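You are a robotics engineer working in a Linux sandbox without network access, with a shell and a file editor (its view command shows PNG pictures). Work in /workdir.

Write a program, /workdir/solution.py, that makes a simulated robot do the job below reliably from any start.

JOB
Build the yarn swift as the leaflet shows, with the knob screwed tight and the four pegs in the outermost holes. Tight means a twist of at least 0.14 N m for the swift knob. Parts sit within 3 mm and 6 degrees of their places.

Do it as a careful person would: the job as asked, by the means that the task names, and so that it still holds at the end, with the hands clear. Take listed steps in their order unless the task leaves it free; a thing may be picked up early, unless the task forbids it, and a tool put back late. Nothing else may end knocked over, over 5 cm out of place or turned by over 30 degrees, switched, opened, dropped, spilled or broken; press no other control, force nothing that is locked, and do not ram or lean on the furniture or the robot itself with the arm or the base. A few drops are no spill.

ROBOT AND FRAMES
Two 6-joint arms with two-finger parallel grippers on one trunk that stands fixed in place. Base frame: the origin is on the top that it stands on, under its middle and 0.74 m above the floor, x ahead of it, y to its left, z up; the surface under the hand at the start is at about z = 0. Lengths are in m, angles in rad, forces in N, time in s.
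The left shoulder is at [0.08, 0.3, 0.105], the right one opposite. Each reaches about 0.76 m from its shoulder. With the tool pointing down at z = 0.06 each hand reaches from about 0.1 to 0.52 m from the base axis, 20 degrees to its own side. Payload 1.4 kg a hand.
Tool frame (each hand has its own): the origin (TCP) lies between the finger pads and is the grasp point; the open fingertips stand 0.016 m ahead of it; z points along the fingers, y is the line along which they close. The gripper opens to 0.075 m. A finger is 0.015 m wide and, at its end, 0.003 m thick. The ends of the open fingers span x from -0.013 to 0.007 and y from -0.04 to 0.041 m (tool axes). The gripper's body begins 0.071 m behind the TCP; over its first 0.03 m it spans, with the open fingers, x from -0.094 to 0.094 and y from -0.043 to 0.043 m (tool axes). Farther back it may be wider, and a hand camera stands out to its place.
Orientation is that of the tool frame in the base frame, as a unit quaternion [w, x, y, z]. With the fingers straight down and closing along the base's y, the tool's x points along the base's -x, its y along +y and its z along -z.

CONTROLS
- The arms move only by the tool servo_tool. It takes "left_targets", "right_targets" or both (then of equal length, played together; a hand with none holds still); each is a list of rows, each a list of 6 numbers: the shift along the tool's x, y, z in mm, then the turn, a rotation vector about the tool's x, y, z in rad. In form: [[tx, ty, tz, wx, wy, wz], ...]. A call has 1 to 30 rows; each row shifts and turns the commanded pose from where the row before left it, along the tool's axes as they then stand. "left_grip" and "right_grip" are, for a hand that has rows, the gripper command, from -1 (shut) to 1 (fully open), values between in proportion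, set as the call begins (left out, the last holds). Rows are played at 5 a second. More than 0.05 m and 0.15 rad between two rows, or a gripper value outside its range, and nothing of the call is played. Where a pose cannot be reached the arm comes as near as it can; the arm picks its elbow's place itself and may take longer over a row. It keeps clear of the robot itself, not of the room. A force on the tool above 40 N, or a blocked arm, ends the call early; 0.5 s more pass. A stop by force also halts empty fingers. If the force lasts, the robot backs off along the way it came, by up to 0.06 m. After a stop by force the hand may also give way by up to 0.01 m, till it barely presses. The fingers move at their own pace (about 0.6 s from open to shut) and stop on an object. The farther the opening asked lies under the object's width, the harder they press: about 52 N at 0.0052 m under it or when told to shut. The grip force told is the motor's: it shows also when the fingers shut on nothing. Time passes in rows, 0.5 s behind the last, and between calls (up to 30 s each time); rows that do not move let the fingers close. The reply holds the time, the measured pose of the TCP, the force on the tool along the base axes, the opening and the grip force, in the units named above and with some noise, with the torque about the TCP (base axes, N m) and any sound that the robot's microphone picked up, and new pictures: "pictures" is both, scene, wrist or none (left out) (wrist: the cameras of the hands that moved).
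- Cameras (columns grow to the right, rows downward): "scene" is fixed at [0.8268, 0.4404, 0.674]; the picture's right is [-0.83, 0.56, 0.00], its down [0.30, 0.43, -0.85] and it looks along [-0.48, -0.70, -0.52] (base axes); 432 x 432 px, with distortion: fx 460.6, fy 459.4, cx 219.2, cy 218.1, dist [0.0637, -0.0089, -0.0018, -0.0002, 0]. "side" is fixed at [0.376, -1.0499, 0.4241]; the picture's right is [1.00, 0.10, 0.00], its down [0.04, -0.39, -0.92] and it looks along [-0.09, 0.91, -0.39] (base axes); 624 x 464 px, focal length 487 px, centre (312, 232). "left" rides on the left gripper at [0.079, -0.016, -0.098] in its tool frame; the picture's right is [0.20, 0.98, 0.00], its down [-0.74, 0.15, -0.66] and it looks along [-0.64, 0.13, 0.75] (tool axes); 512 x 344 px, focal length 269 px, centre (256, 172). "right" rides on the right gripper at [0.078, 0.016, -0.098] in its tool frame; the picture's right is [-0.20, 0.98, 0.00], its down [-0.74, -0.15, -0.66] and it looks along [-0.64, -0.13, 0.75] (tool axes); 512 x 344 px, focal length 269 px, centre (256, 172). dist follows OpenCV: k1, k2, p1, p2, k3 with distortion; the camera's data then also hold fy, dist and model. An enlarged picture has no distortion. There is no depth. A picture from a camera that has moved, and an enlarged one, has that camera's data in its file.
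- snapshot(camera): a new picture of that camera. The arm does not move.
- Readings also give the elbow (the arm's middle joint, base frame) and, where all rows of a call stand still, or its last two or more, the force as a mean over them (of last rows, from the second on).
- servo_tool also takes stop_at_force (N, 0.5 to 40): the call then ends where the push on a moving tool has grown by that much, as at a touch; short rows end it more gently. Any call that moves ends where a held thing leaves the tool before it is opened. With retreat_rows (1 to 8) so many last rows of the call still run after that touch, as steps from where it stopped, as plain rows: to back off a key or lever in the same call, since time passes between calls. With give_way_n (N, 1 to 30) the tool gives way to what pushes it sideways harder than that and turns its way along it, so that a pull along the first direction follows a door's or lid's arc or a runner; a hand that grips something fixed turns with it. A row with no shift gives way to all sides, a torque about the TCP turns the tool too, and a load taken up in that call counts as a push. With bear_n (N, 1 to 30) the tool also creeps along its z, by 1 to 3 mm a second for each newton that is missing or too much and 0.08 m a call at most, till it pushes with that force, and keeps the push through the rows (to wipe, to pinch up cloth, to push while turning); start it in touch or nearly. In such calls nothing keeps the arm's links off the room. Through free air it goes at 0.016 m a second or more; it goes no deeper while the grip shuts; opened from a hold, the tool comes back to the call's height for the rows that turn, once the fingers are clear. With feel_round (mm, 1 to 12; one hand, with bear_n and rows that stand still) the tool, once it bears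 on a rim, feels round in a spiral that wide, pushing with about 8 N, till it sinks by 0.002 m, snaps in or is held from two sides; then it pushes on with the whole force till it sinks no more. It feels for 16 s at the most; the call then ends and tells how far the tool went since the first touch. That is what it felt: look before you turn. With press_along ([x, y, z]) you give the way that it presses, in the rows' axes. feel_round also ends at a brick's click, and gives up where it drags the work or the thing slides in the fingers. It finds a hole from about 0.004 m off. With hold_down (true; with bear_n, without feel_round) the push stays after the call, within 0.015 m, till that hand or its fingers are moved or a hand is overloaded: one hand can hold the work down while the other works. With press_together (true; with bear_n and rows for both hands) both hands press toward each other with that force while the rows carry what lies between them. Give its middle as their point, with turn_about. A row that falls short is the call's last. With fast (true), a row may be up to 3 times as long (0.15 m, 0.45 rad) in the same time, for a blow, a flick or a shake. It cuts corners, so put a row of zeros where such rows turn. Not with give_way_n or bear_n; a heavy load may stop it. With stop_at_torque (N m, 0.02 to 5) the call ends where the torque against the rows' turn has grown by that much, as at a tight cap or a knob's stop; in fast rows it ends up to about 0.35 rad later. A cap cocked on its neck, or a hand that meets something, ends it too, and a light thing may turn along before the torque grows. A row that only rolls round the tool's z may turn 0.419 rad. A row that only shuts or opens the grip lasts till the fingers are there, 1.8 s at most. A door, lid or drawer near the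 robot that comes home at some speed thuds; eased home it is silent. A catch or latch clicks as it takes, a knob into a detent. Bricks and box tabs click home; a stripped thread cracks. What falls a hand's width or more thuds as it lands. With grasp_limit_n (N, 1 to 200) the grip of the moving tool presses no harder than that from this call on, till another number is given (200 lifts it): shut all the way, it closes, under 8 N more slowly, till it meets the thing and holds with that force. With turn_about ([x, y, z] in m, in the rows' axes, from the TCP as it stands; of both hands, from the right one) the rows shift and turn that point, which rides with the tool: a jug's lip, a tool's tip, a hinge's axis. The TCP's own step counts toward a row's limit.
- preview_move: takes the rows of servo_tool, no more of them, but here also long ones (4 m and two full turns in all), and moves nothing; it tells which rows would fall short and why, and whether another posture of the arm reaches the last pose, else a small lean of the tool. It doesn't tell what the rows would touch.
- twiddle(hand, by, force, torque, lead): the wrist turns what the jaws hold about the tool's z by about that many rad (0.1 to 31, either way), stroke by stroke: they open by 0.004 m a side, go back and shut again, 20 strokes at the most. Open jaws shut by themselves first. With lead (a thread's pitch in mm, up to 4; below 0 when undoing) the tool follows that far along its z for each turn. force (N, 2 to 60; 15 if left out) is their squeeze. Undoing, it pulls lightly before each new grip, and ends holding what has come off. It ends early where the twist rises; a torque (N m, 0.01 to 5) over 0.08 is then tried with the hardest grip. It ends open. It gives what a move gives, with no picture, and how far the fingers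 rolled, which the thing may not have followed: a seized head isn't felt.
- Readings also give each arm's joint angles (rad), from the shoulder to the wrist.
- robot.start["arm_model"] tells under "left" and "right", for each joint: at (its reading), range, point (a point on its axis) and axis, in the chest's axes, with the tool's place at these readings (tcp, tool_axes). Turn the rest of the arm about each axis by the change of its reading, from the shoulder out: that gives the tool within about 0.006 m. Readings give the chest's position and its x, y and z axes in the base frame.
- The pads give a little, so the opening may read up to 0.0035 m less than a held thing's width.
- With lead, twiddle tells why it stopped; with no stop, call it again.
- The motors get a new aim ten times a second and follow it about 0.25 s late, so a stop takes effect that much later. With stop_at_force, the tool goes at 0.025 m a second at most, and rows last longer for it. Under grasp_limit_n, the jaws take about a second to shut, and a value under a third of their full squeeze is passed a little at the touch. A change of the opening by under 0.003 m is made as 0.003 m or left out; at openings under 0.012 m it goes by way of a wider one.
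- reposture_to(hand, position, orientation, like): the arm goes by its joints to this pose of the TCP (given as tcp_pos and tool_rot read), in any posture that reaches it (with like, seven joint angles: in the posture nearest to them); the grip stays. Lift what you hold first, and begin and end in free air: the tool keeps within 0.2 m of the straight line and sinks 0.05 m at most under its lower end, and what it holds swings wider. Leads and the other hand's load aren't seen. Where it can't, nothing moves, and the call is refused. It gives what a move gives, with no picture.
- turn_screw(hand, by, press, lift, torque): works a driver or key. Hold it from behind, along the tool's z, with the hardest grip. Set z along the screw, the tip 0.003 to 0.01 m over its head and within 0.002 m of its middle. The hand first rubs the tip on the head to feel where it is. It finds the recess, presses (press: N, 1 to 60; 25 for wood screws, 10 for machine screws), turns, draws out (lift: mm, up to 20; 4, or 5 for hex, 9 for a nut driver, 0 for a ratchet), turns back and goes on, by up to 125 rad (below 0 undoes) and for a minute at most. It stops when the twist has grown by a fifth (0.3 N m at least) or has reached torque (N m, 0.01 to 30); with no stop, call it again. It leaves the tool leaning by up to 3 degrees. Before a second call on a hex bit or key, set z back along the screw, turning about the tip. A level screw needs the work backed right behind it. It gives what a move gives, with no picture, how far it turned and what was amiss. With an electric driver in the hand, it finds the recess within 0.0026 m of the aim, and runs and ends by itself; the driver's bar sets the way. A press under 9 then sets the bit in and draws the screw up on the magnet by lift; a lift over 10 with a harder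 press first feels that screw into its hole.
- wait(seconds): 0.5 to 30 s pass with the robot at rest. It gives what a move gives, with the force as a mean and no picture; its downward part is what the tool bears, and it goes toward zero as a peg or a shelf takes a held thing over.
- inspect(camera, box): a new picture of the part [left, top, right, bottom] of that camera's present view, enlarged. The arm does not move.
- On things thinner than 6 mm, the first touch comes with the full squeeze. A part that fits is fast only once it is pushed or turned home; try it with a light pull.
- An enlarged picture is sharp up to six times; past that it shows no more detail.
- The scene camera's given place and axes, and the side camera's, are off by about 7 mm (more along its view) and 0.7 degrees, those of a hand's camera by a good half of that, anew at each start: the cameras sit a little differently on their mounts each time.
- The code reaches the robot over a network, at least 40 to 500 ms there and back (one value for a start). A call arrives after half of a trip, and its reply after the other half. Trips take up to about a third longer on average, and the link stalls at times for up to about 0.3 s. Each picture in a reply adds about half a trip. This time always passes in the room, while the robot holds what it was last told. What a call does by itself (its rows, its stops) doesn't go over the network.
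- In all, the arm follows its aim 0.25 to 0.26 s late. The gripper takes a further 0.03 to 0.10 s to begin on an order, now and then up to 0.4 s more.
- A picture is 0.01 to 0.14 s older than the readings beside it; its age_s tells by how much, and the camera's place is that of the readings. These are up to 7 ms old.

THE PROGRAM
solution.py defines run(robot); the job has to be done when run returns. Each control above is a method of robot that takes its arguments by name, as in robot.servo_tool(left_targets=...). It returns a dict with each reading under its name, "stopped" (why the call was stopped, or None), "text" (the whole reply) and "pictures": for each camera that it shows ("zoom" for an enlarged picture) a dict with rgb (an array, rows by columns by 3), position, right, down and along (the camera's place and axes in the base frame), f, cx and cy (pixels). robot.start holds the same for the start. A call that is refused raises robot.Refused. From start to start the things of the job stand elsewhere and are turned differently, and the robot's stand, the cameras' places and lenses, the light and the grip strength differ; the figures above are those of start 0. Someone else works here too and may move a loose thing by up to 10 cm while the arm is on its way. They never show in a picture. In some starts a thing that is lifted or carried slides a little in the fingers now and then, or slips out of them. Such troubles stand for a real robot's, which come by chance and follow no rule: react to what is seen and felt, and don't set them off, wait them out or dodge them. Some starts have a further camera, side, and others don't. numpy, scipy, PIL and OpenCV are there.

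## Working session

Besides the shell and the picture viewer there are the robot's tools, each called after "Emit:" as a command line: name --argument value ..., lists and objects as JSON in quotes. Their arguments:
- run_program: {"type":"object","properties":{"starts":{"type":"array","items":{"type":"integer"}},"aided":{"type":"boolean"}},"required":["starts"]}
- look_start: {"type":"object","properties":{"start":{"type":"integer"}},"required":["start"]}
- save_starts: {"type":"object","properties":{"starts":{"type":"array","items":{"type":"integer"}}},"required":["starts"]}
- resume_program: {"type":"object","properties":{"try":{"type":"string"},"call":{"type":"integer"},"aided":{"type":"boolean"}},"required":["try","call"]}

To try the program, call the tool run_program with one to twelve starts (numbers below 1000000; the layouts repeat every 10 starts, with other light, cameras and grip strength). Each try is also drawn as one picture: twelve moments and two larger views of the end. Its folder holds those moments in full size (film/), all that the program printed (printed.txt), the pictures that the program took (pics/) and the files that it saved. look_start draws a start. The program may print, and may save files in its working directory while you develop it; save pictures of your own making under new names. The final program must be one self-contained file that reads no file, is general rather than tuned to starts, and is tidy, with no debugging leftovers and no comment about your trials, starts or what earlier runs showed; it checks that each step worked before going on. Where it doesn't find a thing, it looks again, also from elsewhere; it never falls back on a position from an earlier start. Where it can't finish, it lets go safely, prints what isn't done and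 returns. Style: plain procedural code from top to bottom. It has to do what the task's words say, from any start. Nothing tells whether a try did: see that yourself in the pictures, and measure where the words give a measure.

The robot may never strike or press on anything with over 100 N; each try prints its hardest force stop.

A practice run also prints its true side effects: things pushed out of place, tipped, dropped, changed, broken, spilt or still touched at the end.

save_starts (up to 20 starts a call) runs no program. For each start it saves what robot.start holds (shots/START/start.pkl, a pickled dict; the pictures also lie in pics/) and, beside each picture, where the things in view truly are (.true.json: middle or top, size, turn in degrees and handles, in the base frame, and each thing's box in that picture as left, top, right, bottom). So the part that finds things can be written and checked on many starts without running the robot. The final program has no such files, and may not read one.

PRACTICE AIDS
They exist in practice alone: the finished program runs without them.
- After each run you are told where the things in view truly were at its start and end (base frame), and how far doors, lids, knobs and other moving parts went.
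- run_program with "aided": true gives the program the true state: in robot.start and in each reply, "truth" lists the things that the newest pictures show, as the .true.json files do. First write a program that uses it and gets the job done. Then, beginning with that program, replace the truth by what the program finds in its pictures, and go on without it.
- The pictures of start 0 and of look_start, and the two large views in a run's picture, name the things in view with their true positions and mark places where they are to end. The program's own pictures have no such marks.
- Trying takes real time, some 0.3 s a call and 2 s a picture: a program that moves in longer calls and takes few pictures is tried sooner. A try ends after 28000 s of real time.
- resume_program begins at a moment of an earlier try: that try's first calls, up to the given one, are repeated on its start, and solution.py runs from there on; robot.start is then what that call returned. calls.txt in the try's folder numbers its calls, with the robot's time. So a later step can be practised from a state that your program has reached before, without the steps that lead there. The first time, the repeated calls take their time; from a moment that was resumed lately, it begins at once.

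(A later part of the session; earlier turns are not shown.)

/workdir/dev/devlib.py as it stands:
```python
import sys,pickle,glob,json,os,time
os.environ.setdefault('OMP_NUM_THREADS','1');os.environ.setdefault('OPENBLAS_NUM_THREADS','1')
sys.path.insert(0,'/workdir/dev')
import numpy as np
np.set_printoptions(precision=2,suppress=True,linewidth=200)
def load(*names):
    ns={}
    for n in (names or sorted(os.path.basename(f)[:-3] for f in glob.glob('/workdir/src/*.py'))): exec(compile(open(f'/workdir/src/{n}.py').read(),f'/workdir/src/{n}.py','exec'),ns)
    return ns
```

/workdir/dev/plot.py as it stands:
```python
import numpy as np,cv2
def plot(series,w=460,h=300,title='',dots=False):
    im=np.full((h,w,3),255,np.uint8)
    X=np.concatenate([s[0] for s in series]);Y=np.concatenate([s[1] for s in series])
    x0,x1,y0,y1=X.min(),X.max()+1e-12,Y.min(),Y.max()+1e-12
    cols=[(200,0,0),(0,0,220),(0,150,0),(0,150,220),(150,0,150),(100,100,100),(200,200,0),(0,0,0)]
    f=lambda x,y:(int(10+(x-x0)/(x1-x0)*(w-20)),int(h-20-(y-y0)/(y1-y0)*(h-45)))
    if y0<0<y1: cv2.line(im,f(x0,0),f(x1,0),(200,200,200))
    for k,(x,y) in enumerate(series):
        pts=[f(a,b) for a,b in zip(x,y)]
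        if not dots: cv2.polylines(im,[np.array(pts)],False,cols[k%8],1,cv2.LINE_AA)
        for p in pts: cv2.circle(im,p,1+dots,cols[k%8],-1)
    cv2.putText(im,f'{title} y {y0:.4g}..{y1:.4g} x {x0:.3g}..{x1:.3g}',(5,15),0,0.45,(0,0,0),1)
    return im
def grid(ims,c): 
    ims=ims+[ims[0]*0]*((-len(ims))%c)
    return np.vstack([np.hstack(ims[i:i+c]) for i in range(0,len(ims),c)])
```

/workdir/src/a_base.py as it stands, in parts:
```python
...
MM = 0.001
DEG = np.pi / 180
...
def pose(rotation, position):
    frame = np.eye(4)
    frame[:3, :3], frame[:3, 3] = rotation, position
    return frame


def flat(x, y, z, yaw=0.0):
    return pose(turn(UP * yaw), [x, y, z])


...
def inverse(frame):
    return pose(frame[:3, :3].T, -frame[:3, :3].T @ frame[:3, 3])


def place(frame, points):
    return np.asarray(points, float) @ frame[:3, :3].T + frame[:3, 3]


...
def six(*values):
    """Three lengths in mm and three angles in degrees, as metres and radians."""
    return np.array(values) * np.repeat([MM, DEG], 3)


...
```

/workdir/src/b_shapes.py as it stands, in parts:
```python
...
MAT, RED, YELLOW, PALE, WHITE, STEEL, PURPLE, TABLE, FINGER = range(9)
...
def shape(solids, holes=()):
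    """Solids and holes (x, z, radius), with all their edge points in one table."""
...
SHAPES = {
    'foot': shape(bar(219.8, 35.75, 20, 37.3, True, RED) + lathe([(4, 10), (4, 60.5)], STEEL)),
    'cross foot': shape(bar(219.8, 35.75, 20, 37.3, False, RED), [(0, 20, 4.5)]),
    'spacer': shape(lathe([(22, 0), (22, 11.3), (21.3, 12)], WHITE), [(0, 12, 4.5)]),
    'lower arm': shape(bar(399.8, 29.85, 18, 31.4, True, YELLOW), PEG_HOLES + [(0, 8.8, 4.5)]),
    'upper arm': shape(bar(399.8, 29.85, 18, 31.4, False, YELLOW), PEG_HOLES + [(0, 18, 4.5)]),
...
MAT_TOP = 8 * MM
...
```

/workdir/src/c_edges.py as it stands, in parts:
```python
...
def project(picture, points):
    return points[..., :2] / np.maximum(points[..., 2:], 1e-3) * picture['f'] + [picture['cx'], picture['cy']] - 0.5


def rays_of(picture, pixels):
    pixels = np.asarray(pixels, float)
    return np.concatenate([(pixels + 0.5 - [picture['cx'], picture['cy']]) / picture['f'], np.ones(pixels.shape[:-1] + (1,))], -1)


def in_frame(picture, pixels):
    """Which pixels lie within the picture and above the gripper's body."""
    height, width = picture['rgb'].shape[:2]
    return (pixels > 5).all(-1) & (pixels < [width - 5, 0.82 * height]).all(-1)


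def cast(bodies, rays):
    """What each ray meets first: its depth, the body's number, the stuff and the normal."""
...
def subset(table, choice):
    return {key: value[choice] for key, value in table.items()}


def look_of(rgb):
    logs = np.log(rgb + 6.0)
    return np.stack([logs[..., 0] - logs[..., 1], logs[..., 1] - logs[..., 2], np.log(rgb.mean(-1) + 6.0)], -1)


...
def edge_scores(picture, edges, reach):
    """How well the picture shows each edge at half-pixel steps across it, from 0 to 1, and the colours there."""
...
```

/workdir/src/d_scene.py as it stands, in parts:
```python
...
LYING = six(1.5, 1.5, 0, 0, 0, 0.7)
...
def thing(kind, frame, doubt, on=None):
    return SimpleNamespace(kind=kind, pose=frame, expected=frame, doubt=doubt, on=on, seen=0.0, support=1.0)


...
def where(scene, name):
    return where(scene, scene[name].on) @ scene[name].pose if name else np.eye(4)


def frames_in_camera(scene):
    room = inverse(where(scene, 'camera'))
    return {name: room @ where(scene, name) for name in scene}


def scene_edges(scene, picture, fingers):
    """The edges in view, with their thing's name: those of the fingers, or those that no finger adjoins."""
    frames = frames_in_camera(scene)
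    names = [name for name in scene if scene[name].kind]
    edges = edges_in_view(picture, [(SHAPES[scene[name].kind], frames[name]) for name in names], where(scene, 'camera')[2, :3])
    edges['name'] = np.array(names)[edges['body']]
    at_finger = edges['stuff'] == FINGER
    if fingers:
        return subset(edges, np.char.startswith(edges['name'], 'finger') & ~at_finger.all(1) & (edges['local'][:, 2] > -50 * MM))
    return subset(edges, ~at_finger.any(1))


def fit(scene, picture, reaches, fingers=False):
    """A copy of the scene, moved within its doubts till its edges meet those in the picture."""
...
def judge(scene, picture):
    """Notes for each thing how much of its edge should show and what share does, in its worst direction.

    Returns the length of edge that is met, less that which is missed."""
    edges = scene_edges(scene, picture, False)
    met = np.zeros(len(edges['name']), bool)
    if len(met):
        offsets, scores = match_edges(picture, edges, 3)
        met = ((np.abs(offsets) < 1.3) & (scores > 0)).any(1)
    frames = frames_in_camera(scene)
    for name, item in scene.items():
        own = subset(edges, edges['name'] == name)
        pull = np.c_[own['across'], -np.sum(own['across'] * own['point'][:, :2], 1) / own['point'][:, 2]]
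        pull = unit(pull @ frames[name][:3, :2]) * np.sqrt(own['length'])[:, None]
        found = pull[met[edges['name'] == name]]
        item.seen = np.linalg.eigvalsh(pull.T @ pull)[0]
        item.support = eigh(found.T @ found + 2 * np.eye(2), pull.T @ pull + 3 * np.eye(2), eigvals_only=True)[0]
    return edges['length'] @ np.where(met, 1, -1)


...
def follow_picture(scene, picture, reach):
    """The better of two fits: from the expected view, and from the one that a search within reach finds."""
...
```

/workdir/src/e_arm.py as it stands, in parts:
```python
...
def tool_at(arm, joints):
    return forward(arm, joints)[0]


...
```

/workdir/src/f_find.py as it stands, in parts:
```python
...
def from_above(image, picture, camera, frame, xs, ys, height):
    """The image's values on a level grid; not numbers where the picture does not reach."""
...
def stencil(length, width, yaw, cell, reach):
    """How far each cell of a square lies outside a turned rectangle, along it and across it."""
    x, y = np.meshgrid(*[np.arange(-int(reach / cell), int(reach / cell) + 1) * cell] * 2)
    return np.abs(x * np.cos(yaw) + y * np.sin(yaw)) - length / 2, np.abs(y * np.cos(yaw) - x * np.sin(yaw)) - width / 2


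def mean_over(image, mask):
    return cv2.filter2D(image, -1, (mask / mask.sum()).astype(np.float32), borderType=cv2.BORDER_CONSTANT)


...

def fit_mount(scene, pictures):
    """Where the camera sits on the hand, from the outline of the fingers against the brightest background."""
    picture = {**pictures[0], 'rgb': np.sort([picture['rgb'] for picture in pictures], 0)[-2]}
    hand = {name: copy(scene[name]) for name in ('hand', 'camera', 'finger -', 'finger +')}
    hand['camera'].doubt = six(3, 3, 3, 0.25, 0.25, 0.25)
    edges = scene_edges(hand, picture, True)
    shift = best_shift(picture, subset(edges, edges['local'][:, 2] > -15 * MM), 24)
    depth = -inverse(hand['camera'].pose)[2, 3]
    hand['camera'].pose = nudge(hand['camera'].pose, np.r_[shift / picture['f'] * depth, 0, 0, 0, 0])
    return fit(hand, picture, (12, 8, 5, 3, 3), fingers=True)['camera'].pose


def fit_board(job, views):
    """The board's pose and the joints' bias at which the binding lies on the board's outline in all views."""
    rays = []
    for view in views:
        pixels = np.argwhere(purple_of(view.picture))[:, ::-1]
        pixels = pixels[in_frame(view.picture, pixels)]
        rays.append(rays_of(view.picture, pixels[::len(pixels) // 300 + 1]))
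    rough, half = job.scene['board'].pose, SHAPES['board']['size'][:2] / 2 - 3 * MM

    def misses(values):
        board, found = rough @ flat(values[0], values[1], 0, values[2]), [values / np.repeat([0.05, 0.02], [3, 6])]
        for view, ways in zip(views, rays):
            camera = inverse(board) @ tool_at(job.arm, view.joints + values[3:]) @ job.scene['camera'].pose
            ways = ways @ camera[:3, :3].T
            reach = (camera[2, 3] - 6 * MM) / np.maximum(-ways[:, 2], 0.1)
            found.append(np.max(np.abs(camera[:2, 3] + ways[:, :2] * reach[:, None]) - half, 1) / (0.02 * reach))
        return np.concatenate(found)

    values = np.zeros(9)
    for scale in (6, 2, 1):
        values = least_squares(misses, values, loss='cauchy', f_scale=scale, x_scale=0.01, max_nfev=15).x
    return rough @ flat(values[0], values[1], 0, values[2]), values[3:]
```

View /workdir/pics/a.png

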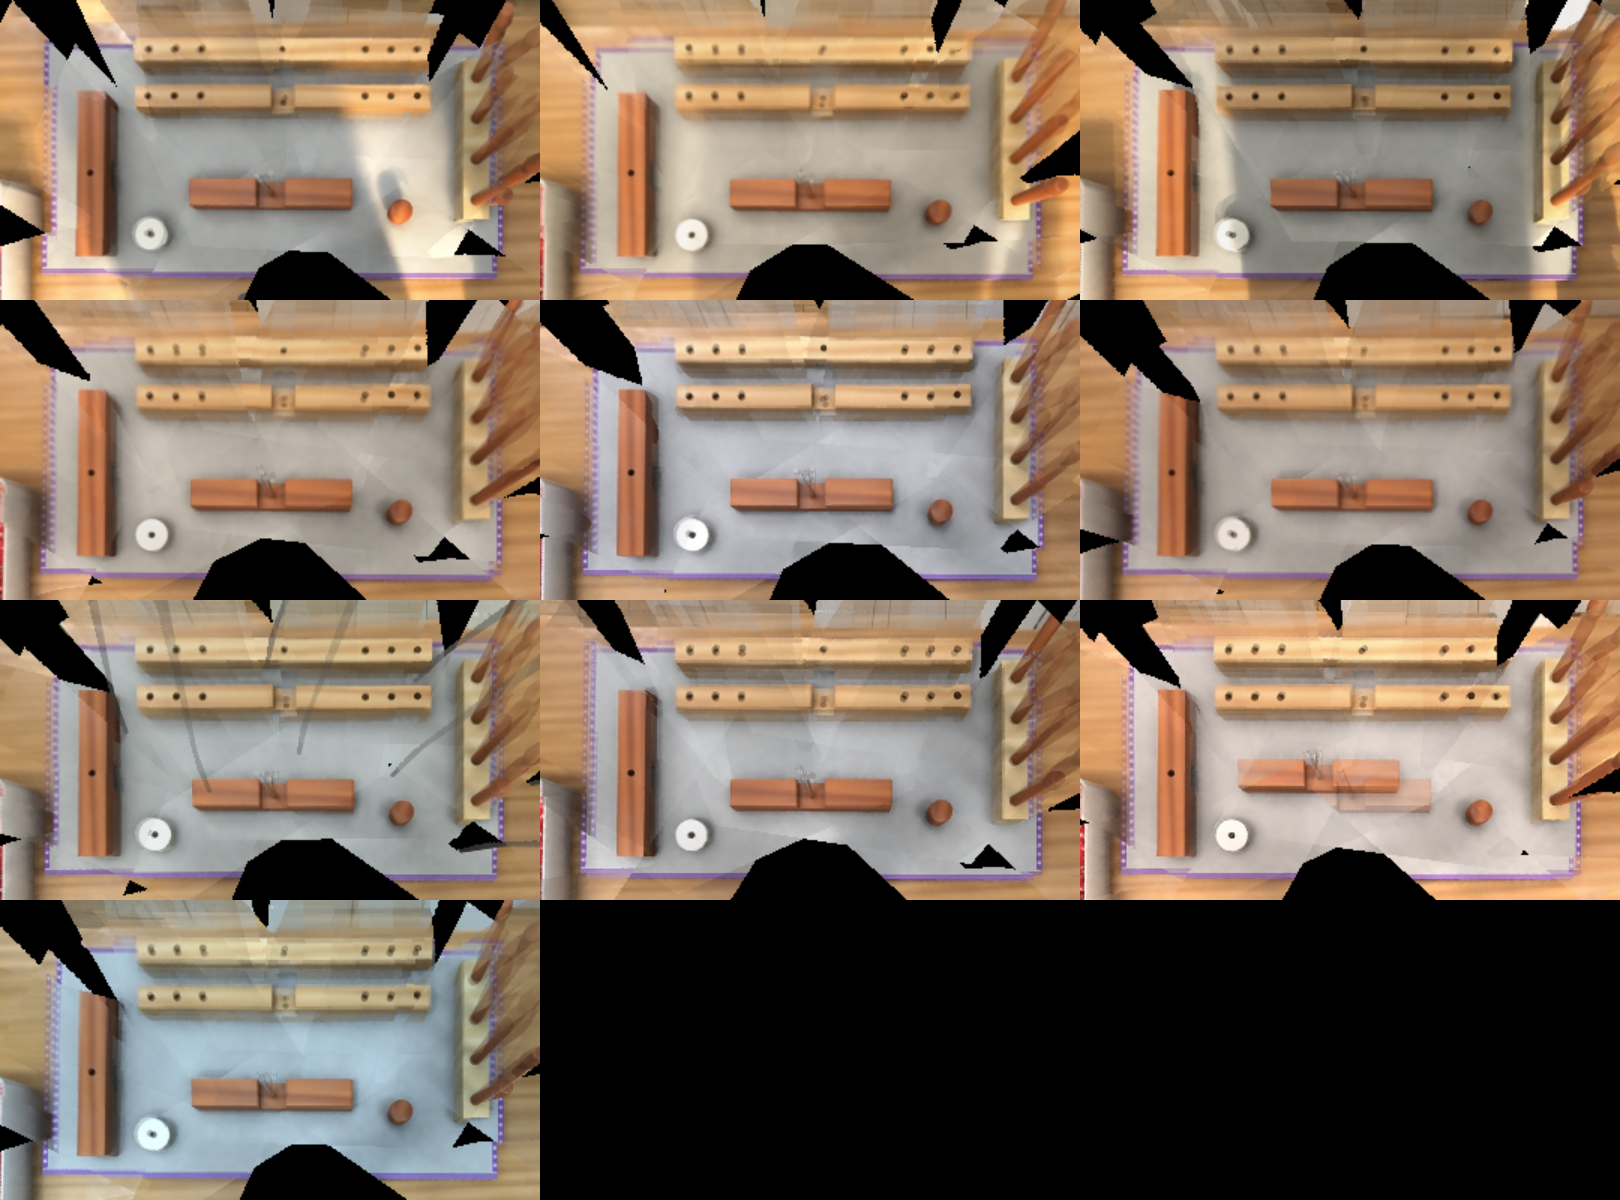

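View /workdir/pics/b.png

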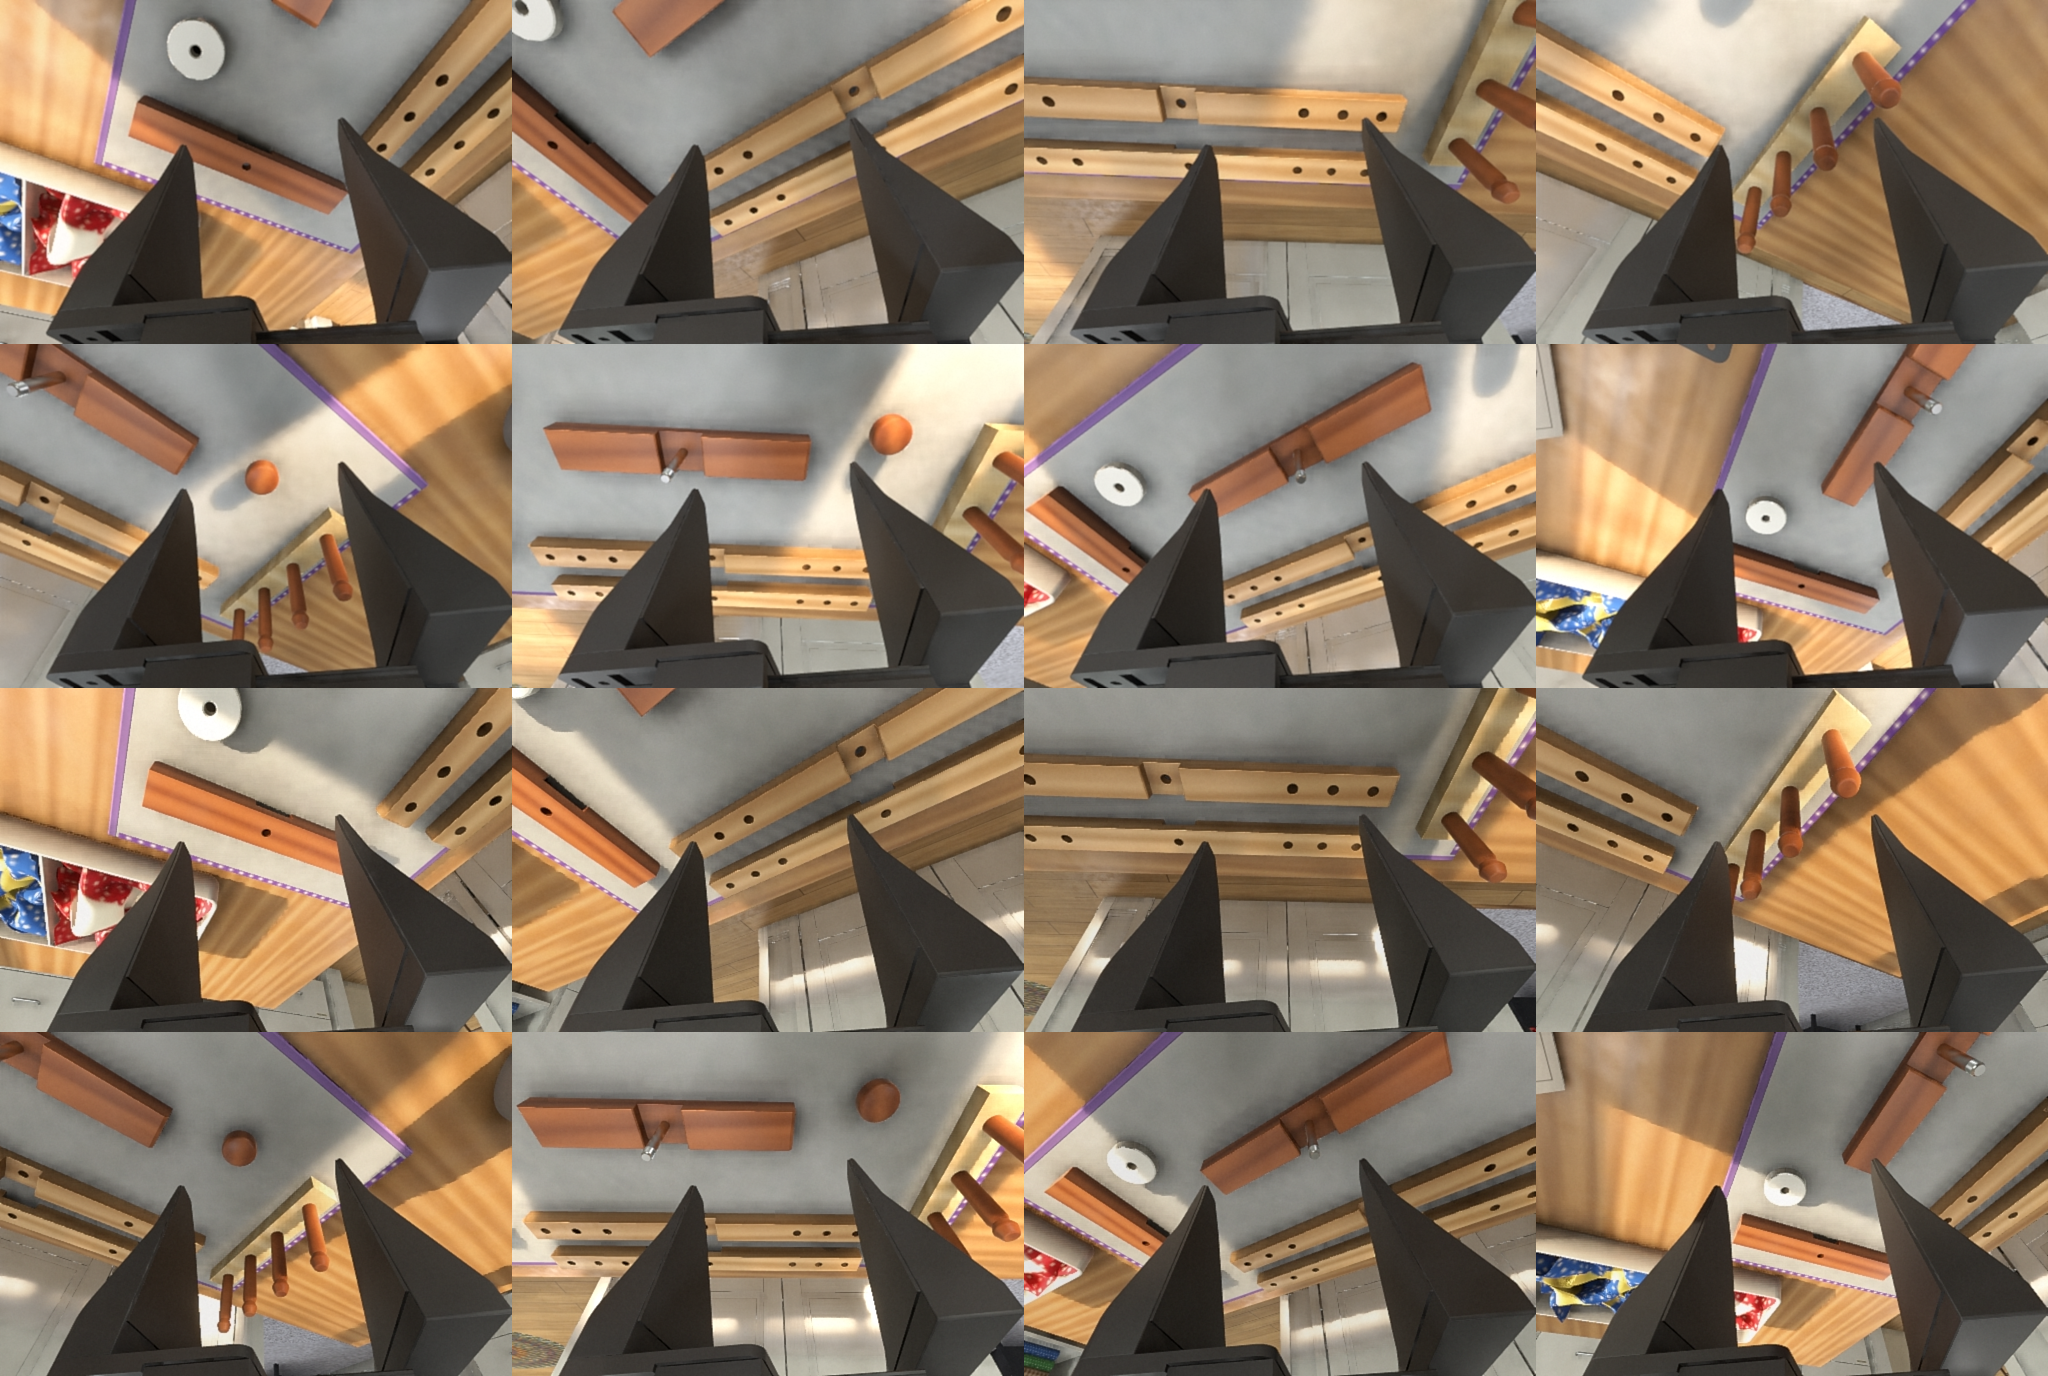

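```bash
cd /workdir && python - <<'E'
s=open('src/f_find.py').read()
a=s.index("def fit_mount");b=s.index("def fit_board")
s=s[:a]+'''def fit_mount(scene, pictures):
    """Where the camera sits on the hand, from the outline of the fingers against a bright background."""
    picture = {**pictures[0], 'rgb': np.sort([picture['rgb'] for picture in pictures], 0)[-2]}
    hand = {name: copy(scene[name]) for name in ('hand', 'camera', 'finger -', 'finger +')}
    given, hand['camera'].doubt = hand['camera'].pose, six(3, 3, 3, 0.25, 0.25, 0.25)
    edges = scene_edges(hand, picture, True)
    score = cv2.dilate(np.clip(edge_scores(picture, edges, 40)[0], 0, 1), np.ones((1, 5)))
    shifts = np.array(list(product(np.arange(-10, 10.1), repeat=3))) * MM
    offsets = np.sum((project(picture, edges['point'] - shifts[:, None]) - edges['pixel']) * edges['across'], 2)
    met = score[np.arange(len(score)), np.rint(2 * np.clip(offsets + 40, 0, 80)).astype(int)] @ edges['length']
    hand['camera'].pose = given @ flat(*shifts[met.argmax()])
    return fit(hand, picture, (6, 4, 3), fingers=True)['camera'].pose


'''+s[b:]
s+='''def covered(scene, picture):
    """The pixels that known things, the fingers and the gripper's body take up."""
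    height, width = picture['rgb'].shape[:2]
    mask, frames = np.zeros((height, width), np.uint8), frames_in_camera(scene)
    for name, item in scene.items():
        for body in SHAPES[item.kind]['solids'] if item.kind not in (None, 'board') else []:
            corners = place(frames[name], body['corners'])
            outline = np.clip(project(picture, corners[corners[:, 2] > 0.01]), -9999, 9999)
            if len(outline) > 2:
                cv2.fillConvexPoly(mask, cv2.convexHull(outline.astype(np.int32)), 1)
    pixels = np.stack(np.meshgrid(np.arange(width), np.arange(height)), -1)
    return (cv2.dilate(mask, np.ones((7, 7))) > 0) | ~in_frame(picture, pixels)


def seen_from(scene, view):
    """The scene with the hand and its fingers as they were for an earlier picture."""
    return {**scene, **view.hand}


def likeness(scene, view, stuff):
    """How much each pixel looks like that stuff, from 0 to 1; not numbers where known things hide the mat."""
    scene, picture = seen_from(scene, view), view.picture
    look = look_of(cv2.GaussianBlur(picture['rgb'], (0, 0), 0.8).astype(np.float32))
    hidden = covered(scene, picture)
    grey = ~hidden & (np.abs(look[..., :2]) < 0.2).all(-1)
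    if grey.any():
        look[..., :2] -= np.median(look[grey][:, :2], 0)
    red, wood = np.clip((look[..., 0] - 0.3) / 0.15, 0, 1), np.clip((look[..., 1] - 0.15) / 0.15, 0, 1)
    like = {RED: red, YELLOW: wood * (1 - red), PALE: wood * (1 - red), WHITE: np.clip(look[..., 2] - 4.6, 0, 1) * (1 - wood)}[stuff]
    return np.where(hidden, np.nan, like)


def candidates(scene, views, kind, attitude):
    """The likeliest poses of a part of that kind that rests on the mat in that attitude."""
    cell, form, board = 3 * MM, SHAPES[kind], scene['board'].pose
    corners = place(attitude, form['point'])
    (length, width, height), low = np.ptp(corners, axis=0), corners.min(0)
    half = SHAPES['board']['size'][:2] / 2
    xs, ys = [np.arange(-side - 0.06, side + 0.06, cell) for side in half]
    layers = np.array([from_above(likeness(scene, view, form['stuff']), view.picture, where(seen_from(scene, view), 'camera'),
                                  board, xs, ys, MAT_TOP + 0.8 * height) for view in views])
    known = np.isfinite(layers).sum(0)
    like = np.where(known > 0, np.nansum(layers, 0) / np.maximum(known, 1), 0.4).astype(np.float32)
    if form['stuff'] in (YELLOW, PALE):
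        like[(np.abs(ys)[:, None] > half[1] - 6 * MM) | (np.abs(xs) > half[0] - 6 * MM)] = 0.2
    yaws = np.arange(0, np.pi, 10 * MM / length) if length > 1.5 * width else [0.0]
    scores = []
    for yaw in yaws:
        along, across = stencil(length, width, yaw, cell, length / 2 + 0.025)
        outside = np.maximum(along, across) if len(yaws) > 1 else np.hypot(along + length / 2, across + width / 2) - width / 2
        inside, around = outside < -2 * MM, (outside > 4 * MM) & (outside < 16 * MM)
        ends = np.abs(along) < 16 * MM
        scores.append(mean_over(like, inside * (1 + 3 * ends)) - mean_over(like, around * (1 + 3 * ends)))
    score, best = np.max(scores, 0), np.argmax(scores, 0)
    peaks = np.argwhere((score == cv2.dilate(score, np.ones((13, 13)))) & (score > max(0.08, 0.5 * score.max())))
    centring = flat(-low[0] - length / 2, -low[1] - width / 2, MAT_TOP - low[2]) @ attitude
    return [board @ flat(xs[column], ys[row], 0, yaws[best[row, column]]) @ centring
            for row, column in sorted(peaks, key=lambda peak: -score[tuple(peak)])[:4]]


def weigh(scene, views, kind, frame):
    """Fits a part at a rough pose; returns the share and the length of its edge that the views show, and its pose."""
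    def with_part(view):
        return {**seen_from(scene, view), 'new': thing(kind, frame, six(8, 8, 0, 0, 0, 3))}

    def in_sight(view):
        edges = scene_edges(with_part(view), view.picture, False)
        return edges['length'][edges['name'] == 'new'].sum()

    best = sorted(views, key=in_sight)[-3:]
    for view in best:
        frame = fit(with_part(view), view.picture, (12, 6, 3))['new'].pose
    met = shown = 0
    for view in best:
        fitted = fit(with_part(view), view.picture, (6, 3))
        judge(fitted, view.picture)
        met, shown = met + fitted['new'].met, shown + fitted['new'].shown
    return met / (shown + 20), 2 * met - shown, frame


'''
open('src/f_find.py','w').write(s)
s=open('src/d_scene.py').read()
s=s.replace("""        return subset(edges, np.char.startswith(edges['name'], 'finger') & ~at_finger.all(1) & (edges['local'][:, 2] > -50 * MM))
""","""        edges['contrast'] = np.sign(edges['contrast'][:, 2:]) * [0.1, 0.2, 1.0]
        return subset(edges, ~at_finger.all(1) & (edges['local'][:, 2] > -50 * MM))
""")
s=s.replace("""        item.seen = np""","""        item.shown, item.met = np.sum(pull ** 2), np.sum(found ** 2)
        item.seen = np""")
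open('src/d_scene.py','w').write(s)
E
python dev/t7.py 2>&1 | grep mount
cat > dev/t8.py <<'E'
from devlib import *
NS=load();globals().update(NS)
out=pickle.load(open('dev/surv.pkl','rb'))
for s,(scene,arm,bias,views) in out.items():
    t=time.time()
    for v in views:
        v.hand={n:copy(scene[n]) for n in ('hand','finger -','finger +')};v.hand['hand']=thing(None,tool_at(arm,v.joints+bias),six(3,3,3,.7,.7,.7))
    B=scene['board'].pose
    for kinds in (['lower arm','upper arm'],['foot','cross foot'],['rack'],['knob'],['spacer']):
        for c in candidates(scene,views,kinds[0],np.eye(4)):
            r=[weigh(scene,views,k,c) for k in kinds];b=int(np.argmax([x[1] for x in r]))
            print(s,kinds[b],(inverse(B)@c)[:2,3]*1000,(inverse(B)@r[b][2])[:2,3]*1000,[(round(float(x[0]),2),round(x[1])) for x in r],'' if r[b][0]>0.55 else 'no')
            if r[b][0]>0.55 and kinds[b] not in scene:
                scene[kinds[b]]=thing(kinds[b],r[b][2],LYING)
                if kinds==['rack']:
                    for i,x in enumerate((-82.5,-27.5,27.5,82.5)):
                        w=weigh(scene,views,'peg',r[b][2]@flat(x*MM,0,0.002));print('  peg',round(w[0],2),end='');scene[f'peg {i}']=thing('peg',w[2],LYING)
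                    print()
            if all(k in scene for k in kinds): break
    print(time.time()-t)
E
python dev/t8.py 2>&1 | cut -c1-130
```

```text
1 mount [ 2.21 -1.49 -3.04] old [ 2.17 -1.65 -2.69] 0.1 [ 265.62 -349.42] 89.9 [ 0.03  0.04  0.96  4.32 -0.91 -2.28] 0.3
2 mount [-0.21 -1.   -1.32] old [-0.2  -1.11 -1.19] 0.1 [ 282.12 -299.7 ] 89.8 [-0.01 -1.1   0.66  0.61  0.44  2.39] 0.2
3 mount [ 1.22  2.64 -2.82] old [ 1.18  2.63 -2.95] 0.1 [ 290.25 -350.09] 90.0 [ 0.03 -0.32 -0.01 -0.75 -0.09 -0.36] 0.2
5 mount [-4.26  0.07 -0.86] old [-4.29 -0.22 -0.68] 0.1 [ 289.5  -305.59] 89.3 [ 0.12 -0.64  0.24 -0.84  1.48 -0.73] 0.3
6 mount [2.47 2.85 3.97] old [2.46 2.8  4.  ] 0.1 [ 294.94 -353.42] 89.8 [ 0.06 -0.24 -0.18 -1.84  0.91 -1.69] 0.2
9 mount [-2.7   3.39 -4.43] old [-2.54  2.59 -3.43] 0.1 [ 280.56 -352.96] 90.0 [ 0.   -0.28  0.55  0.99  0.22 -1.85] 0.2
13 mount [ 2.14 -0.7  -9.09] old [ 2.84 -2.94 -4.83] 0.1 [ 289.94 -350.71] 89.9 [ 0.05 -0.12  0.05 -1.17 -0.04  0.46] 0.2
15 mount [ 2.18 -1.34 -0.29] old [ 2.18 -1.37 -0.31] 0.1 [ 289.99 -304.79] 89.3 [ 0.16 -0.4   0.11 -0.75  1.24 -0.11] 0.2
17 mount [-3.79  1.34  3.86] old [-3.86  1.27  4.  ] 0.1 [ 279.78 -304.18] 89.6 [ 0.04 -0.89  1.22  0.95  0.05 -3.25] 0.3
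19 mount [ 0.41  0.29 -0.56] old [ 0.44  0.2  -0.46] 0.1 [ 280.2 -353.2] 90.0 [ 0.01 -0.52  0.81  0.79  0.23 -1.66] 0.2
1 lower arm [ 16. -71.] [ 15.03 -70.88] [(0.92, 2939), (0.79, 2017)] 
1 upper arm [ 91. -71.] [ 86.21 -70.86] [(0.39, -309), (0.59, 635)] 
1 cross foot [-5. 70.] [ 0.17 57.51] [(0.06, -1994), (0.73, 1123)] 
1 foot [22. 70.] [22. 70.] [(0.0, -1617), (0.0, -1715)] no
1 cross foot [-200.   28.] [-211.78   30.12] [(0.0, -1849), (0.03, -1783)] no
1 foot [-203.   55.] [-202.96   53.19] [(0.0, -1932), (0.01, -1952)] no
1 rack [271. -17.] [275.13 -12.77] [(0.75, 853)] 
  peg 0.94  peg 0.91  peg 0.88  peg 0.8
1 knob [172.  82.] [176.02  81.13] [(0.86, 575)] 
1 spacer [-362.   58.] [-359.15   58.61] [(0.19, -95)] no
1 spacer [-353.  211.] [-350.13  211.62] [(0.34, -36)] no
1 spacer [-290.  145.] [-284.88  140.39] [(0.18, -236)] no
1 spacer [-170.  109.] [-164.83  110.61] [(0.93, 928)] 
11.00179409980774
2 lower arm [ 16. -71.] [ 14.4 -75. ] [(0.98, 3347), (0.86, 2461)] 
2 lower arm [ 85. -71.] [ 84.31 -75.  ] [(0.49, -8), (0.44, -166)] no
2 upper arm [  16. -125.] [  14.73 -137.86] [(0.81, 1423), (0.98, 2083)] 
2 cross foot [-11.  73.] [-1.31 54.16] [(0.04, -2067), (0.74, 1201)] 
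2 foot [-329.   91.] [-337.95   90.76] [(0.11, -1100), (0.1, -1249)] no
2 foot [16. 73.] [16.33 73.  ] [(0.0, -1524), (0.01, -1574)] no
2 foot [55. 79.] [57.08 77.41] [(0.01, -1511), (0.03, -1587)] no
2 rack [268. -17.] [274.11 -16.92] [(0.84, 954)] 
  peg 0.92  peg 0.91  peg 0.88  peg 0.73
2 knob [172.  82.] [174.48  79.58] [(0.93, 778)] 
2 spacer [-287.    7.] [-282.84    6.11] [(0.1, -581)] no
2 spacer [-284.   43.] [-282.67   41.93] [(0.12, -571)] no
2 spacer [-284.   94.] [-283.06   88.96] [(0.11, -565)] no
2 spacer [-167.  109.] [-164.78  109.98] [(0.97, 800)] 
11.090742349624634
3 lower arm [ 16. -71.] [ 14.8  -76.17] [(0.98, 3333), (0.85, 2427)] 
3 upper arm [  19. -125.] [  15.01 -139.2 ] [(0.84, 1476), (0.99, 2023)] 
3 foot [-200.   43.] [-194.79   41.58] [(0.02, -1853), (0.02, -1969)] no
3 cross foot [-2. 73.] [-0.66 53.93] [(0.05, -1908), (0.73, 1134)] 
3 foot [22. 73.] [22.05 73.  ] [(0.0, -1497), (0.02, -1537)] no
3 foot [64. 82.] [64.01 81.94] [(0.0, -1564), (0.03, -1569)] no
3 rack [271. -17.] [274.67 -15.92] [(0.73, 776)] 
  peg 0.9  peg 0.9  peg 0.85  peg 0.8
3 knob [172.  82.] [174.83  79.37] [(0.91, 608)] 
3 spacer [283. 151.] [281.76 142.35] [(0.28, -113)] no
3 spacer [-290.  148.] [-286.11  139.54] [(0.16, -349)] no
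3 spacer [-356.  211.] [-351.75  210.57] [(0.41, -12)] no
3 spacer [-287.  -14.] [-282.01  -12.42] [(0.09, -487)] no
9.603409051895142
5 lower arm [ 16. -71.] [ 15.83 -76.  ] [(0.99, 3389), (0.84, 2341)] 
5 upper arm [ 91. -71.] [ 93.95 -75.89] [(0.62, 604), (0.61, 716)] 
5 foot [-8. 76.] [-0.65 74.76] [(0.04, -1994), (0.03, -2090)] no
5 foot [-206.   34.] [-205.     33.56] [(0.0, -1693), (0.04, -1778)] no
5 foot [58. 82.] [58.37 78.17] [(0.01, -2021), (0.02, -2172)] no
5 cross foot [-353.  163.] [-357.81  160.85] [(0.15, -825), (0.19, -771)] no
5 rack [268. -17.] [274.83 -18.15] [(0.84, 1067)] 
  peg 0.93  peg 0.92  peg 0.92  peg 0.89
5 knob [172.  82.] [174.72  79.02] [(0.92, 709)] 
5 spacer [-167.  109.] [-164.14  109.92] [(0.97, 658)] 
8.117487668991089
6 lower arm [ 19. -71.] [ 15.01 -76.55] [(0.99, 3426), (0.87, 2544)] 
6 upper arm [  19. -125.] [  15.28 -139.51] [(0.86, 1610), (0.99, 2114)] 
6 foot [-200.   43.] [-198.35   38.58] [(0.01, -1860), (0.02, -1980)] no
6 foot [-2. 76.] [-0.42 74.36] [(0.04, -1948), (0.03, -2081)] no
6 foot [-329.   94.] [-335.08   90.84] [(0.13, -900), (0.15, -929)] no
6 foot [-350.  166.] [-355.58  166.1 ] [(0.27, -487), (0.23, -586)] no
6 rack [271. -17.] [274.89 -18.12] [(0.81, 1097)] 
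  peg 0.92  peg 0.94  peg 0.93  peg 0.93
6 knob [172.  82.] [174.99  79.1 ] [(0.92, 602)] 
6 spacer [-167.  109.] [-164.33  109.52] [(0.97, 819)] 
8.46998906135559
9 lower arm [ 16. -71.] [ 15.05 -76.56] [(0.99, 3464), (0.88, 2672)] 
9 upper arm [ 88. -71.] [ 85.01 -76.27] [(0.62, 644), (0.63, 732)] 
9 foot [-5. 73.] [-0.59 72.13] [(0.03, -2041), (0.03, -2251)] no
9 foot [25. 73.] [21.22 70.57] [(0.02, -2176), (0.01, -2334)] no
9 cross foot [-200.   34.] [-210.63   29.35] [(0.0, -1929), (0.03, -1828)] no
9 cross foot [64. 79.] [65.21 67.05] [(0.01, -2216), (0.12, -1865)] no
9 rack [271. -17.] [274.59 -17.76] [(0.79, 989)] 
  peg 0.93  peg 0.92  peg 0.93  peg 0.91
9 knob [172.  82.] [174.24  78.9 ] [(0.89, 583)] 
9 spacer [-167.  109.] [-164.09  109.62] [(0.97, 947)] 
8.42255449295044
13 lower arm [ 19. -71.] [ 15.31 -76.86] [(0.99, 3396), (0.85, 2379)] 
13 upper arm [  19. -125.] [  15.88 -139.2 ] [(0.84, 1493), (0.99, 2056)] 
13 foot [-2. 73.] [ 0.02 72.11] [(0.03, -1976), (0.05, -2027)] no
13 foot [-200.   40.] [-201.15   38.7 ] [(0.02, -1917), (0.01, -2044)] no
13 foot [-329.   94.] [-331.58   91.74] [(0.13, -859), (0.14, -915)] no
13 foot [-350.  163.] [-354.49  162.43] [(0.26, -419), (0.24, -515)] no
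13 rack [268. -14.] [274.95 -17.48] [(0.77, 911)] 
  peg 0.92  peg 0.9  peg 0.91  peg 0.89
13 knob [175.  82.] [175.13  78.96] [(0.89, 600)] 
13 spacer [-167.  109.] [-164.94  109.87] [(0.97, 810)] 
7.5439934730529785
15 lower arm [ 16. -68.] [ 16.28 -74.56] [(0.99, 3484), (0.85, 2475)] 
15 lower arm [ 88. -71.] [ 86.26 -74.28] [(0.67, 805), (0.64, 734)] 
15 upper arm [  16. -125.] [  16.42 -137.53] [(0.86, 1577), (0.99, 2016)] 
15 foot [-8. 76.] [ 0.62 72.66] [(0.05, -1955), (0.03, -2156)] no
15 foot [16. 76.] [18.48 76.43] [(0.01, -2149), (0.01, -2268)] no
15 foot [-206.   40.] [-203.16   39.06] [(0.05, -1565), (0.01, -1906)] no
15 foot [58. 82.] [55.88 82.06] [(0.0, -2039), (0.03, -2188)] no
15 rack [268. -14.] [275.29 -17.48] [(0.85, 1157)] 
  peg 0.89  peg 0.94  peg 0.95  peg 0.92
15 knob [172.  82.] [175.78  80.22] [(0.93, 710)] 
15 spacer [-167.  109.] [-164.28  110.13] [(0.96, 657)] 
7.883577585220337
17 lower arm [ 16. -68.] [ 15.34 -71.45] [(0.99, 3448), (0.89, 2690)] 
17 upper arm [  16. -125.] [  14.82 -135.6 ] [(0.74, 1282), (0.82, 1667)] 
17 foot [-206.   40.] [-202.47   40.56] [(0.12, -1323), (0.13, -1418)] no
17 cross foot [-347.  163.] [-348.59  163.64] [(0.25, -578), (0.28, -535)] no
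17 cross foot [-332.   94.] [-342.64   89.25] [(0.14, -971), (0.17, -962)] no
17 foot [-53.  52.] [-43.45  49.09] [(0.03, -2111), (0.03, -2284)] no
17 rack [268. -17.] [274.89 -16.47] [(0.88, 1232)] 
  peg 0.94  peg 0.92  peg 0.95  peg 0.91
17 knob [172.  82.] [175.05  81.48] [(0.94, 869)] 
17 spacer [-353.  211.] [-352.71  206.09] [(0.47, 2)] no
17 spacer [-287.   19.] [-278.43   16.77] [(0.08, -657)] no
17 spacer [-290.  145.] [-283.1   138.05] [(0.16, -389)] no
17 spacer [-287.   94.] [-282.73   90.15] [(0.11, -573)] no
9.034153938293457
19 lower arm [ 19. -71.] [ 15.09 -76.53] [(0.99, 3395), (0.87, 2540)] 
19 upper arm [ 88. -71.] [ 84.98 -76.22] [(0.62, 660), (0.65, 905)] 
19 foot [-5. 73.] [-0.47 71.24] [(0.04, -1965), (0.03, -2229)] no
19 foot [-200.   34.] [-198.2    37.11] [(0.01, -1891), (0.01, -1907)] no
19 foot [25. 73.] [24.89 72.09] [(0.01, -2162), (0.02, -2273)] no
19 foot [64. 79.] [65.   75.59] [(0.01, -2172), (0.03, -2219)] no
19 rack [271. -17.] [274.89 -18.18] [(0.81, 1040)] 
  peg 0.93  peg 0.95  peg 0.93  peg 0.93
19 knob [172.  82.] [174.87  78.75] [(0.88, 581)] 
19 spacer [-287.  145.] [-284.62  138.72] [(0.21, -284)] no
19 spacer [-167.  109.] [-164.08  109.66] [(0.97, 906)] 
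8.725499629974365
```

```bash
cd /workdir && cat > dev/t9.py <<'E'
from devlib import *
NS=load();globals().update(NS)
from plot import *
out=pickle.load(open('dev/surv.pkl','rb'))
ims=[];P=[]
LAY={'foot':(0,55,0),'cross foot':(-240,30,90),'spacer':(-165,110,0),'lower arm':(15,-75,0),'upper arm':(15,-138,0),'knob':(175,80,0),'rack':(275,-17.5,90)}
for s,(scene,arm,bias,views) in out.items():
    B=scene['board'].pose
    for k,(x,y,a) in LAY.items(): scene[k]=thing(k,B@flat(x*MM,y*MM,MAT_TOP,a*DEG),LYING)
    for i,x in enumerate((-82.5,-27.5,27.5,82.5)): scene[f'peg {i}']=thing('peg',scene['rack'].pose@flat(x*MM,0,.002),LYING)
    pts={}
    for v in views:
        scene['hand']=thing(None,tool_at(arm,v.joints+bias),six(3,3,3,.7,.7,.7));f=follow_picture(scene,v.picture,20)
        px=np.random.rand(1500,2)*[500,275]+5;fr=frames_in_camera(f);bodies=[(SHAPES[f[n].kind],fr[n]) for n in f if f[n].kind]
        st=np.array([cast(bodies,rays_of(v.picture,px+d))[2] for d in ((0,0),(4,4),(-4,-4),(4,-4),(-4,4))]);ok=(st==st[0]).all(0)
        L=look_of(cv2.GaussianBlur(v.picture['rgb'],(0,0),.8).astype(np.float32))[px[:,1].astype(int),px[:,0].astype(int)]
        L=L-np.median(L[ok&(st[0]==MAT)],0)
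        for k in (TABLE,MAT,RED,YELLOW,PALE,WHITE): pts.setdefault(k,[]).append(L[ok&(st[0]==k)])
    pts={k:np.concatenate(v) for k,v in pts.items()}
    print(s,{k:np.median(v,0).round(2).tolist() for k,v in pts.items()})
    ims.append(plot([(np.clip(v[:600,0],-.2,1),np.clip(v[:600,1],-.2,1)) for v in pts.values()]+[(np.array([-.2,1]),np.array([-.2,1]))],400,400,str(s),True))
cv2.imwrite('pics/a.png',grid(ims,5))
E
python dev/t9.py
```

```text
1 {7: [0.2199999988079071, 0.30000001192092896, -0.12999999523162842], 0: [0.0, 0.0, 0.0], 1: [0.4399999976158142, 0.3100000023841858, -0.33000001311302185], 2: [0.23000000417232513, 0.33000001311302185, -0.03999999910593033], 3: [0.11999999731779099, 0.27000001072883606, -0.2800000011920929], 4: [0.009999999776482582, 0.019999999552965164, 0.36000001430511475]}
2 {7: [0.20999999344348907, 0.27000001072883606, -0.05000000074505806], 0: [0.0, 0.0, 0.0], 1: [0.4099999964237213, 0.3199999928474426, -0.28999999165534973], 2: [0.20999999344348907, 0.3100000023841858, -0.05000000074505806], 3: [0.14000000059604645, 0.2800000011920929, -0.019999999552965164], 4: [-0.03999999910593033, -0.05999999865889549, 0.30000001192092896]}
3 {7: [0.25, 0.3100000023841858, -0.07000000029802322], 0: [0.0, 0.0, 0.0], 1: [0.46000000834465027, 0.3499999940395355, -0.3100000023841858], 2: [0.2199999988079071, 0.3199999928474426, -0.09000000357627869], 3: [0.1599999964237213, 0.3100000023841858, 0.03999999910593033], 4: [-0.0, -0.019999999552965164, 0.3700000047683716]}
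5 {7: [0.2199999988079071, 0.25999999046325684, -0.10999999940395355], 0: [0.0, 0.0, 0.0], 1: [0.4300000071525574, 0.3400000035762787, -0.3199999928474426], 2: [0.20999999344348907, 0.3199999928474426, -0.07000000029802322], 3: [0.12999999523162842, 0.25999999046325684, -0.09000000357627869], 4: [-0.009999999776482582, -0.0, 0.28999999165534973]}
6 {7: [0.23999999463558197, 0.30000001192092896, -0.1599999964237213], 0: [0.0, 0.0, 0.0], 1: [0.41999998688697815, 0.30000001192092896, -0.38999998569488525], 2: [0.2199999988079071, 0.3100000023841858, -0.029999999329447746], 3: [0.14000000059604645, 0.27000001072883606, -0.05000000074505806], 4: [0.009999999776482582, 0.029999999329447746, 0.27000001072883606]}
9 {7: [0.23000000417232513, 0.2800000011920929, -0.14000000059604645], 0: [0.0, 0.0, 0.0], 1: [0.4399999976158142, 0.3400000035762787, -0.36000001430511475], 2: [0.2199999988079071, 0.3199999928474426, -0.07999999821186066], 3: [0.14000000059604645, 0.27000001072883606, -0.15000000596046448], 4: [-0.009999999776482582, -0.009999999776482582, 0.3100000023841858]}
13 {7: [0.23000000417232513, 0.28999999165534973, -0.11999999731779099], 0: [0.0, 0.0, 0.0], 1: [0.41999998688697815, 0.3100000023841858, -0.36000001430511475], 2: [0.2199999988079071, 0.3100000023841858, -0.07000000029802322], 3: [0.14000000059604645, 0.27000001072883606, -0.03999999910593033], 4: [0.019999999552965164, 0.009999999776482582, 0.27000001072883606]}
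15 {7: [0.23999999463558197, 0.28999999165534973, -0.17000000178813934], 0: [0.0, 0.0, 0.0], 1: [0.44999998807907104, 0.33000001311302185, -0.3799999952316284], 2: [0.23000000417232513, 0.3199999928474426, -0.07999999821186066], 3: [0.14000000059604645, 0.27000001072883606, -0.07999999821186066], 4: [0.009999999776482582, 0.009999999776482582, 0.3499999940395355]}
17 {7: [0.2199999988079071, 0.28999999165534973, -0.14000000059604645], 0: [0.0, 0.0, 0.0], 1: [0.4000000059604645, 0.2800000011920929, -0.30000001192092896], 2: [0.20000000298023224, 0.30000001192092896, -0.03999999910593033], 3: [0.11999999731779099, 0.25, -0.10999999940395355], 4: [-0.019999999552965164, 0.009999999776482582, 0.23000000417232513]}
19 {7: [0.23999999463558197, 0.28999999165534973, -0.20000000298023224], 0: [0.0, 0.0, 0.0], 1: [0.4399999976158142, 0.33000001311302185, -0.4000000059604645], 2: [0.2199999988079071, 0.3199999928474426, -0.10999999940395355], 3: [0.14000000059604645, 0.27000001072883606, -0.15000000596046448], 4: [0.03999999910593033, 0.05999999865889549, 0.25999999046325684]}
```

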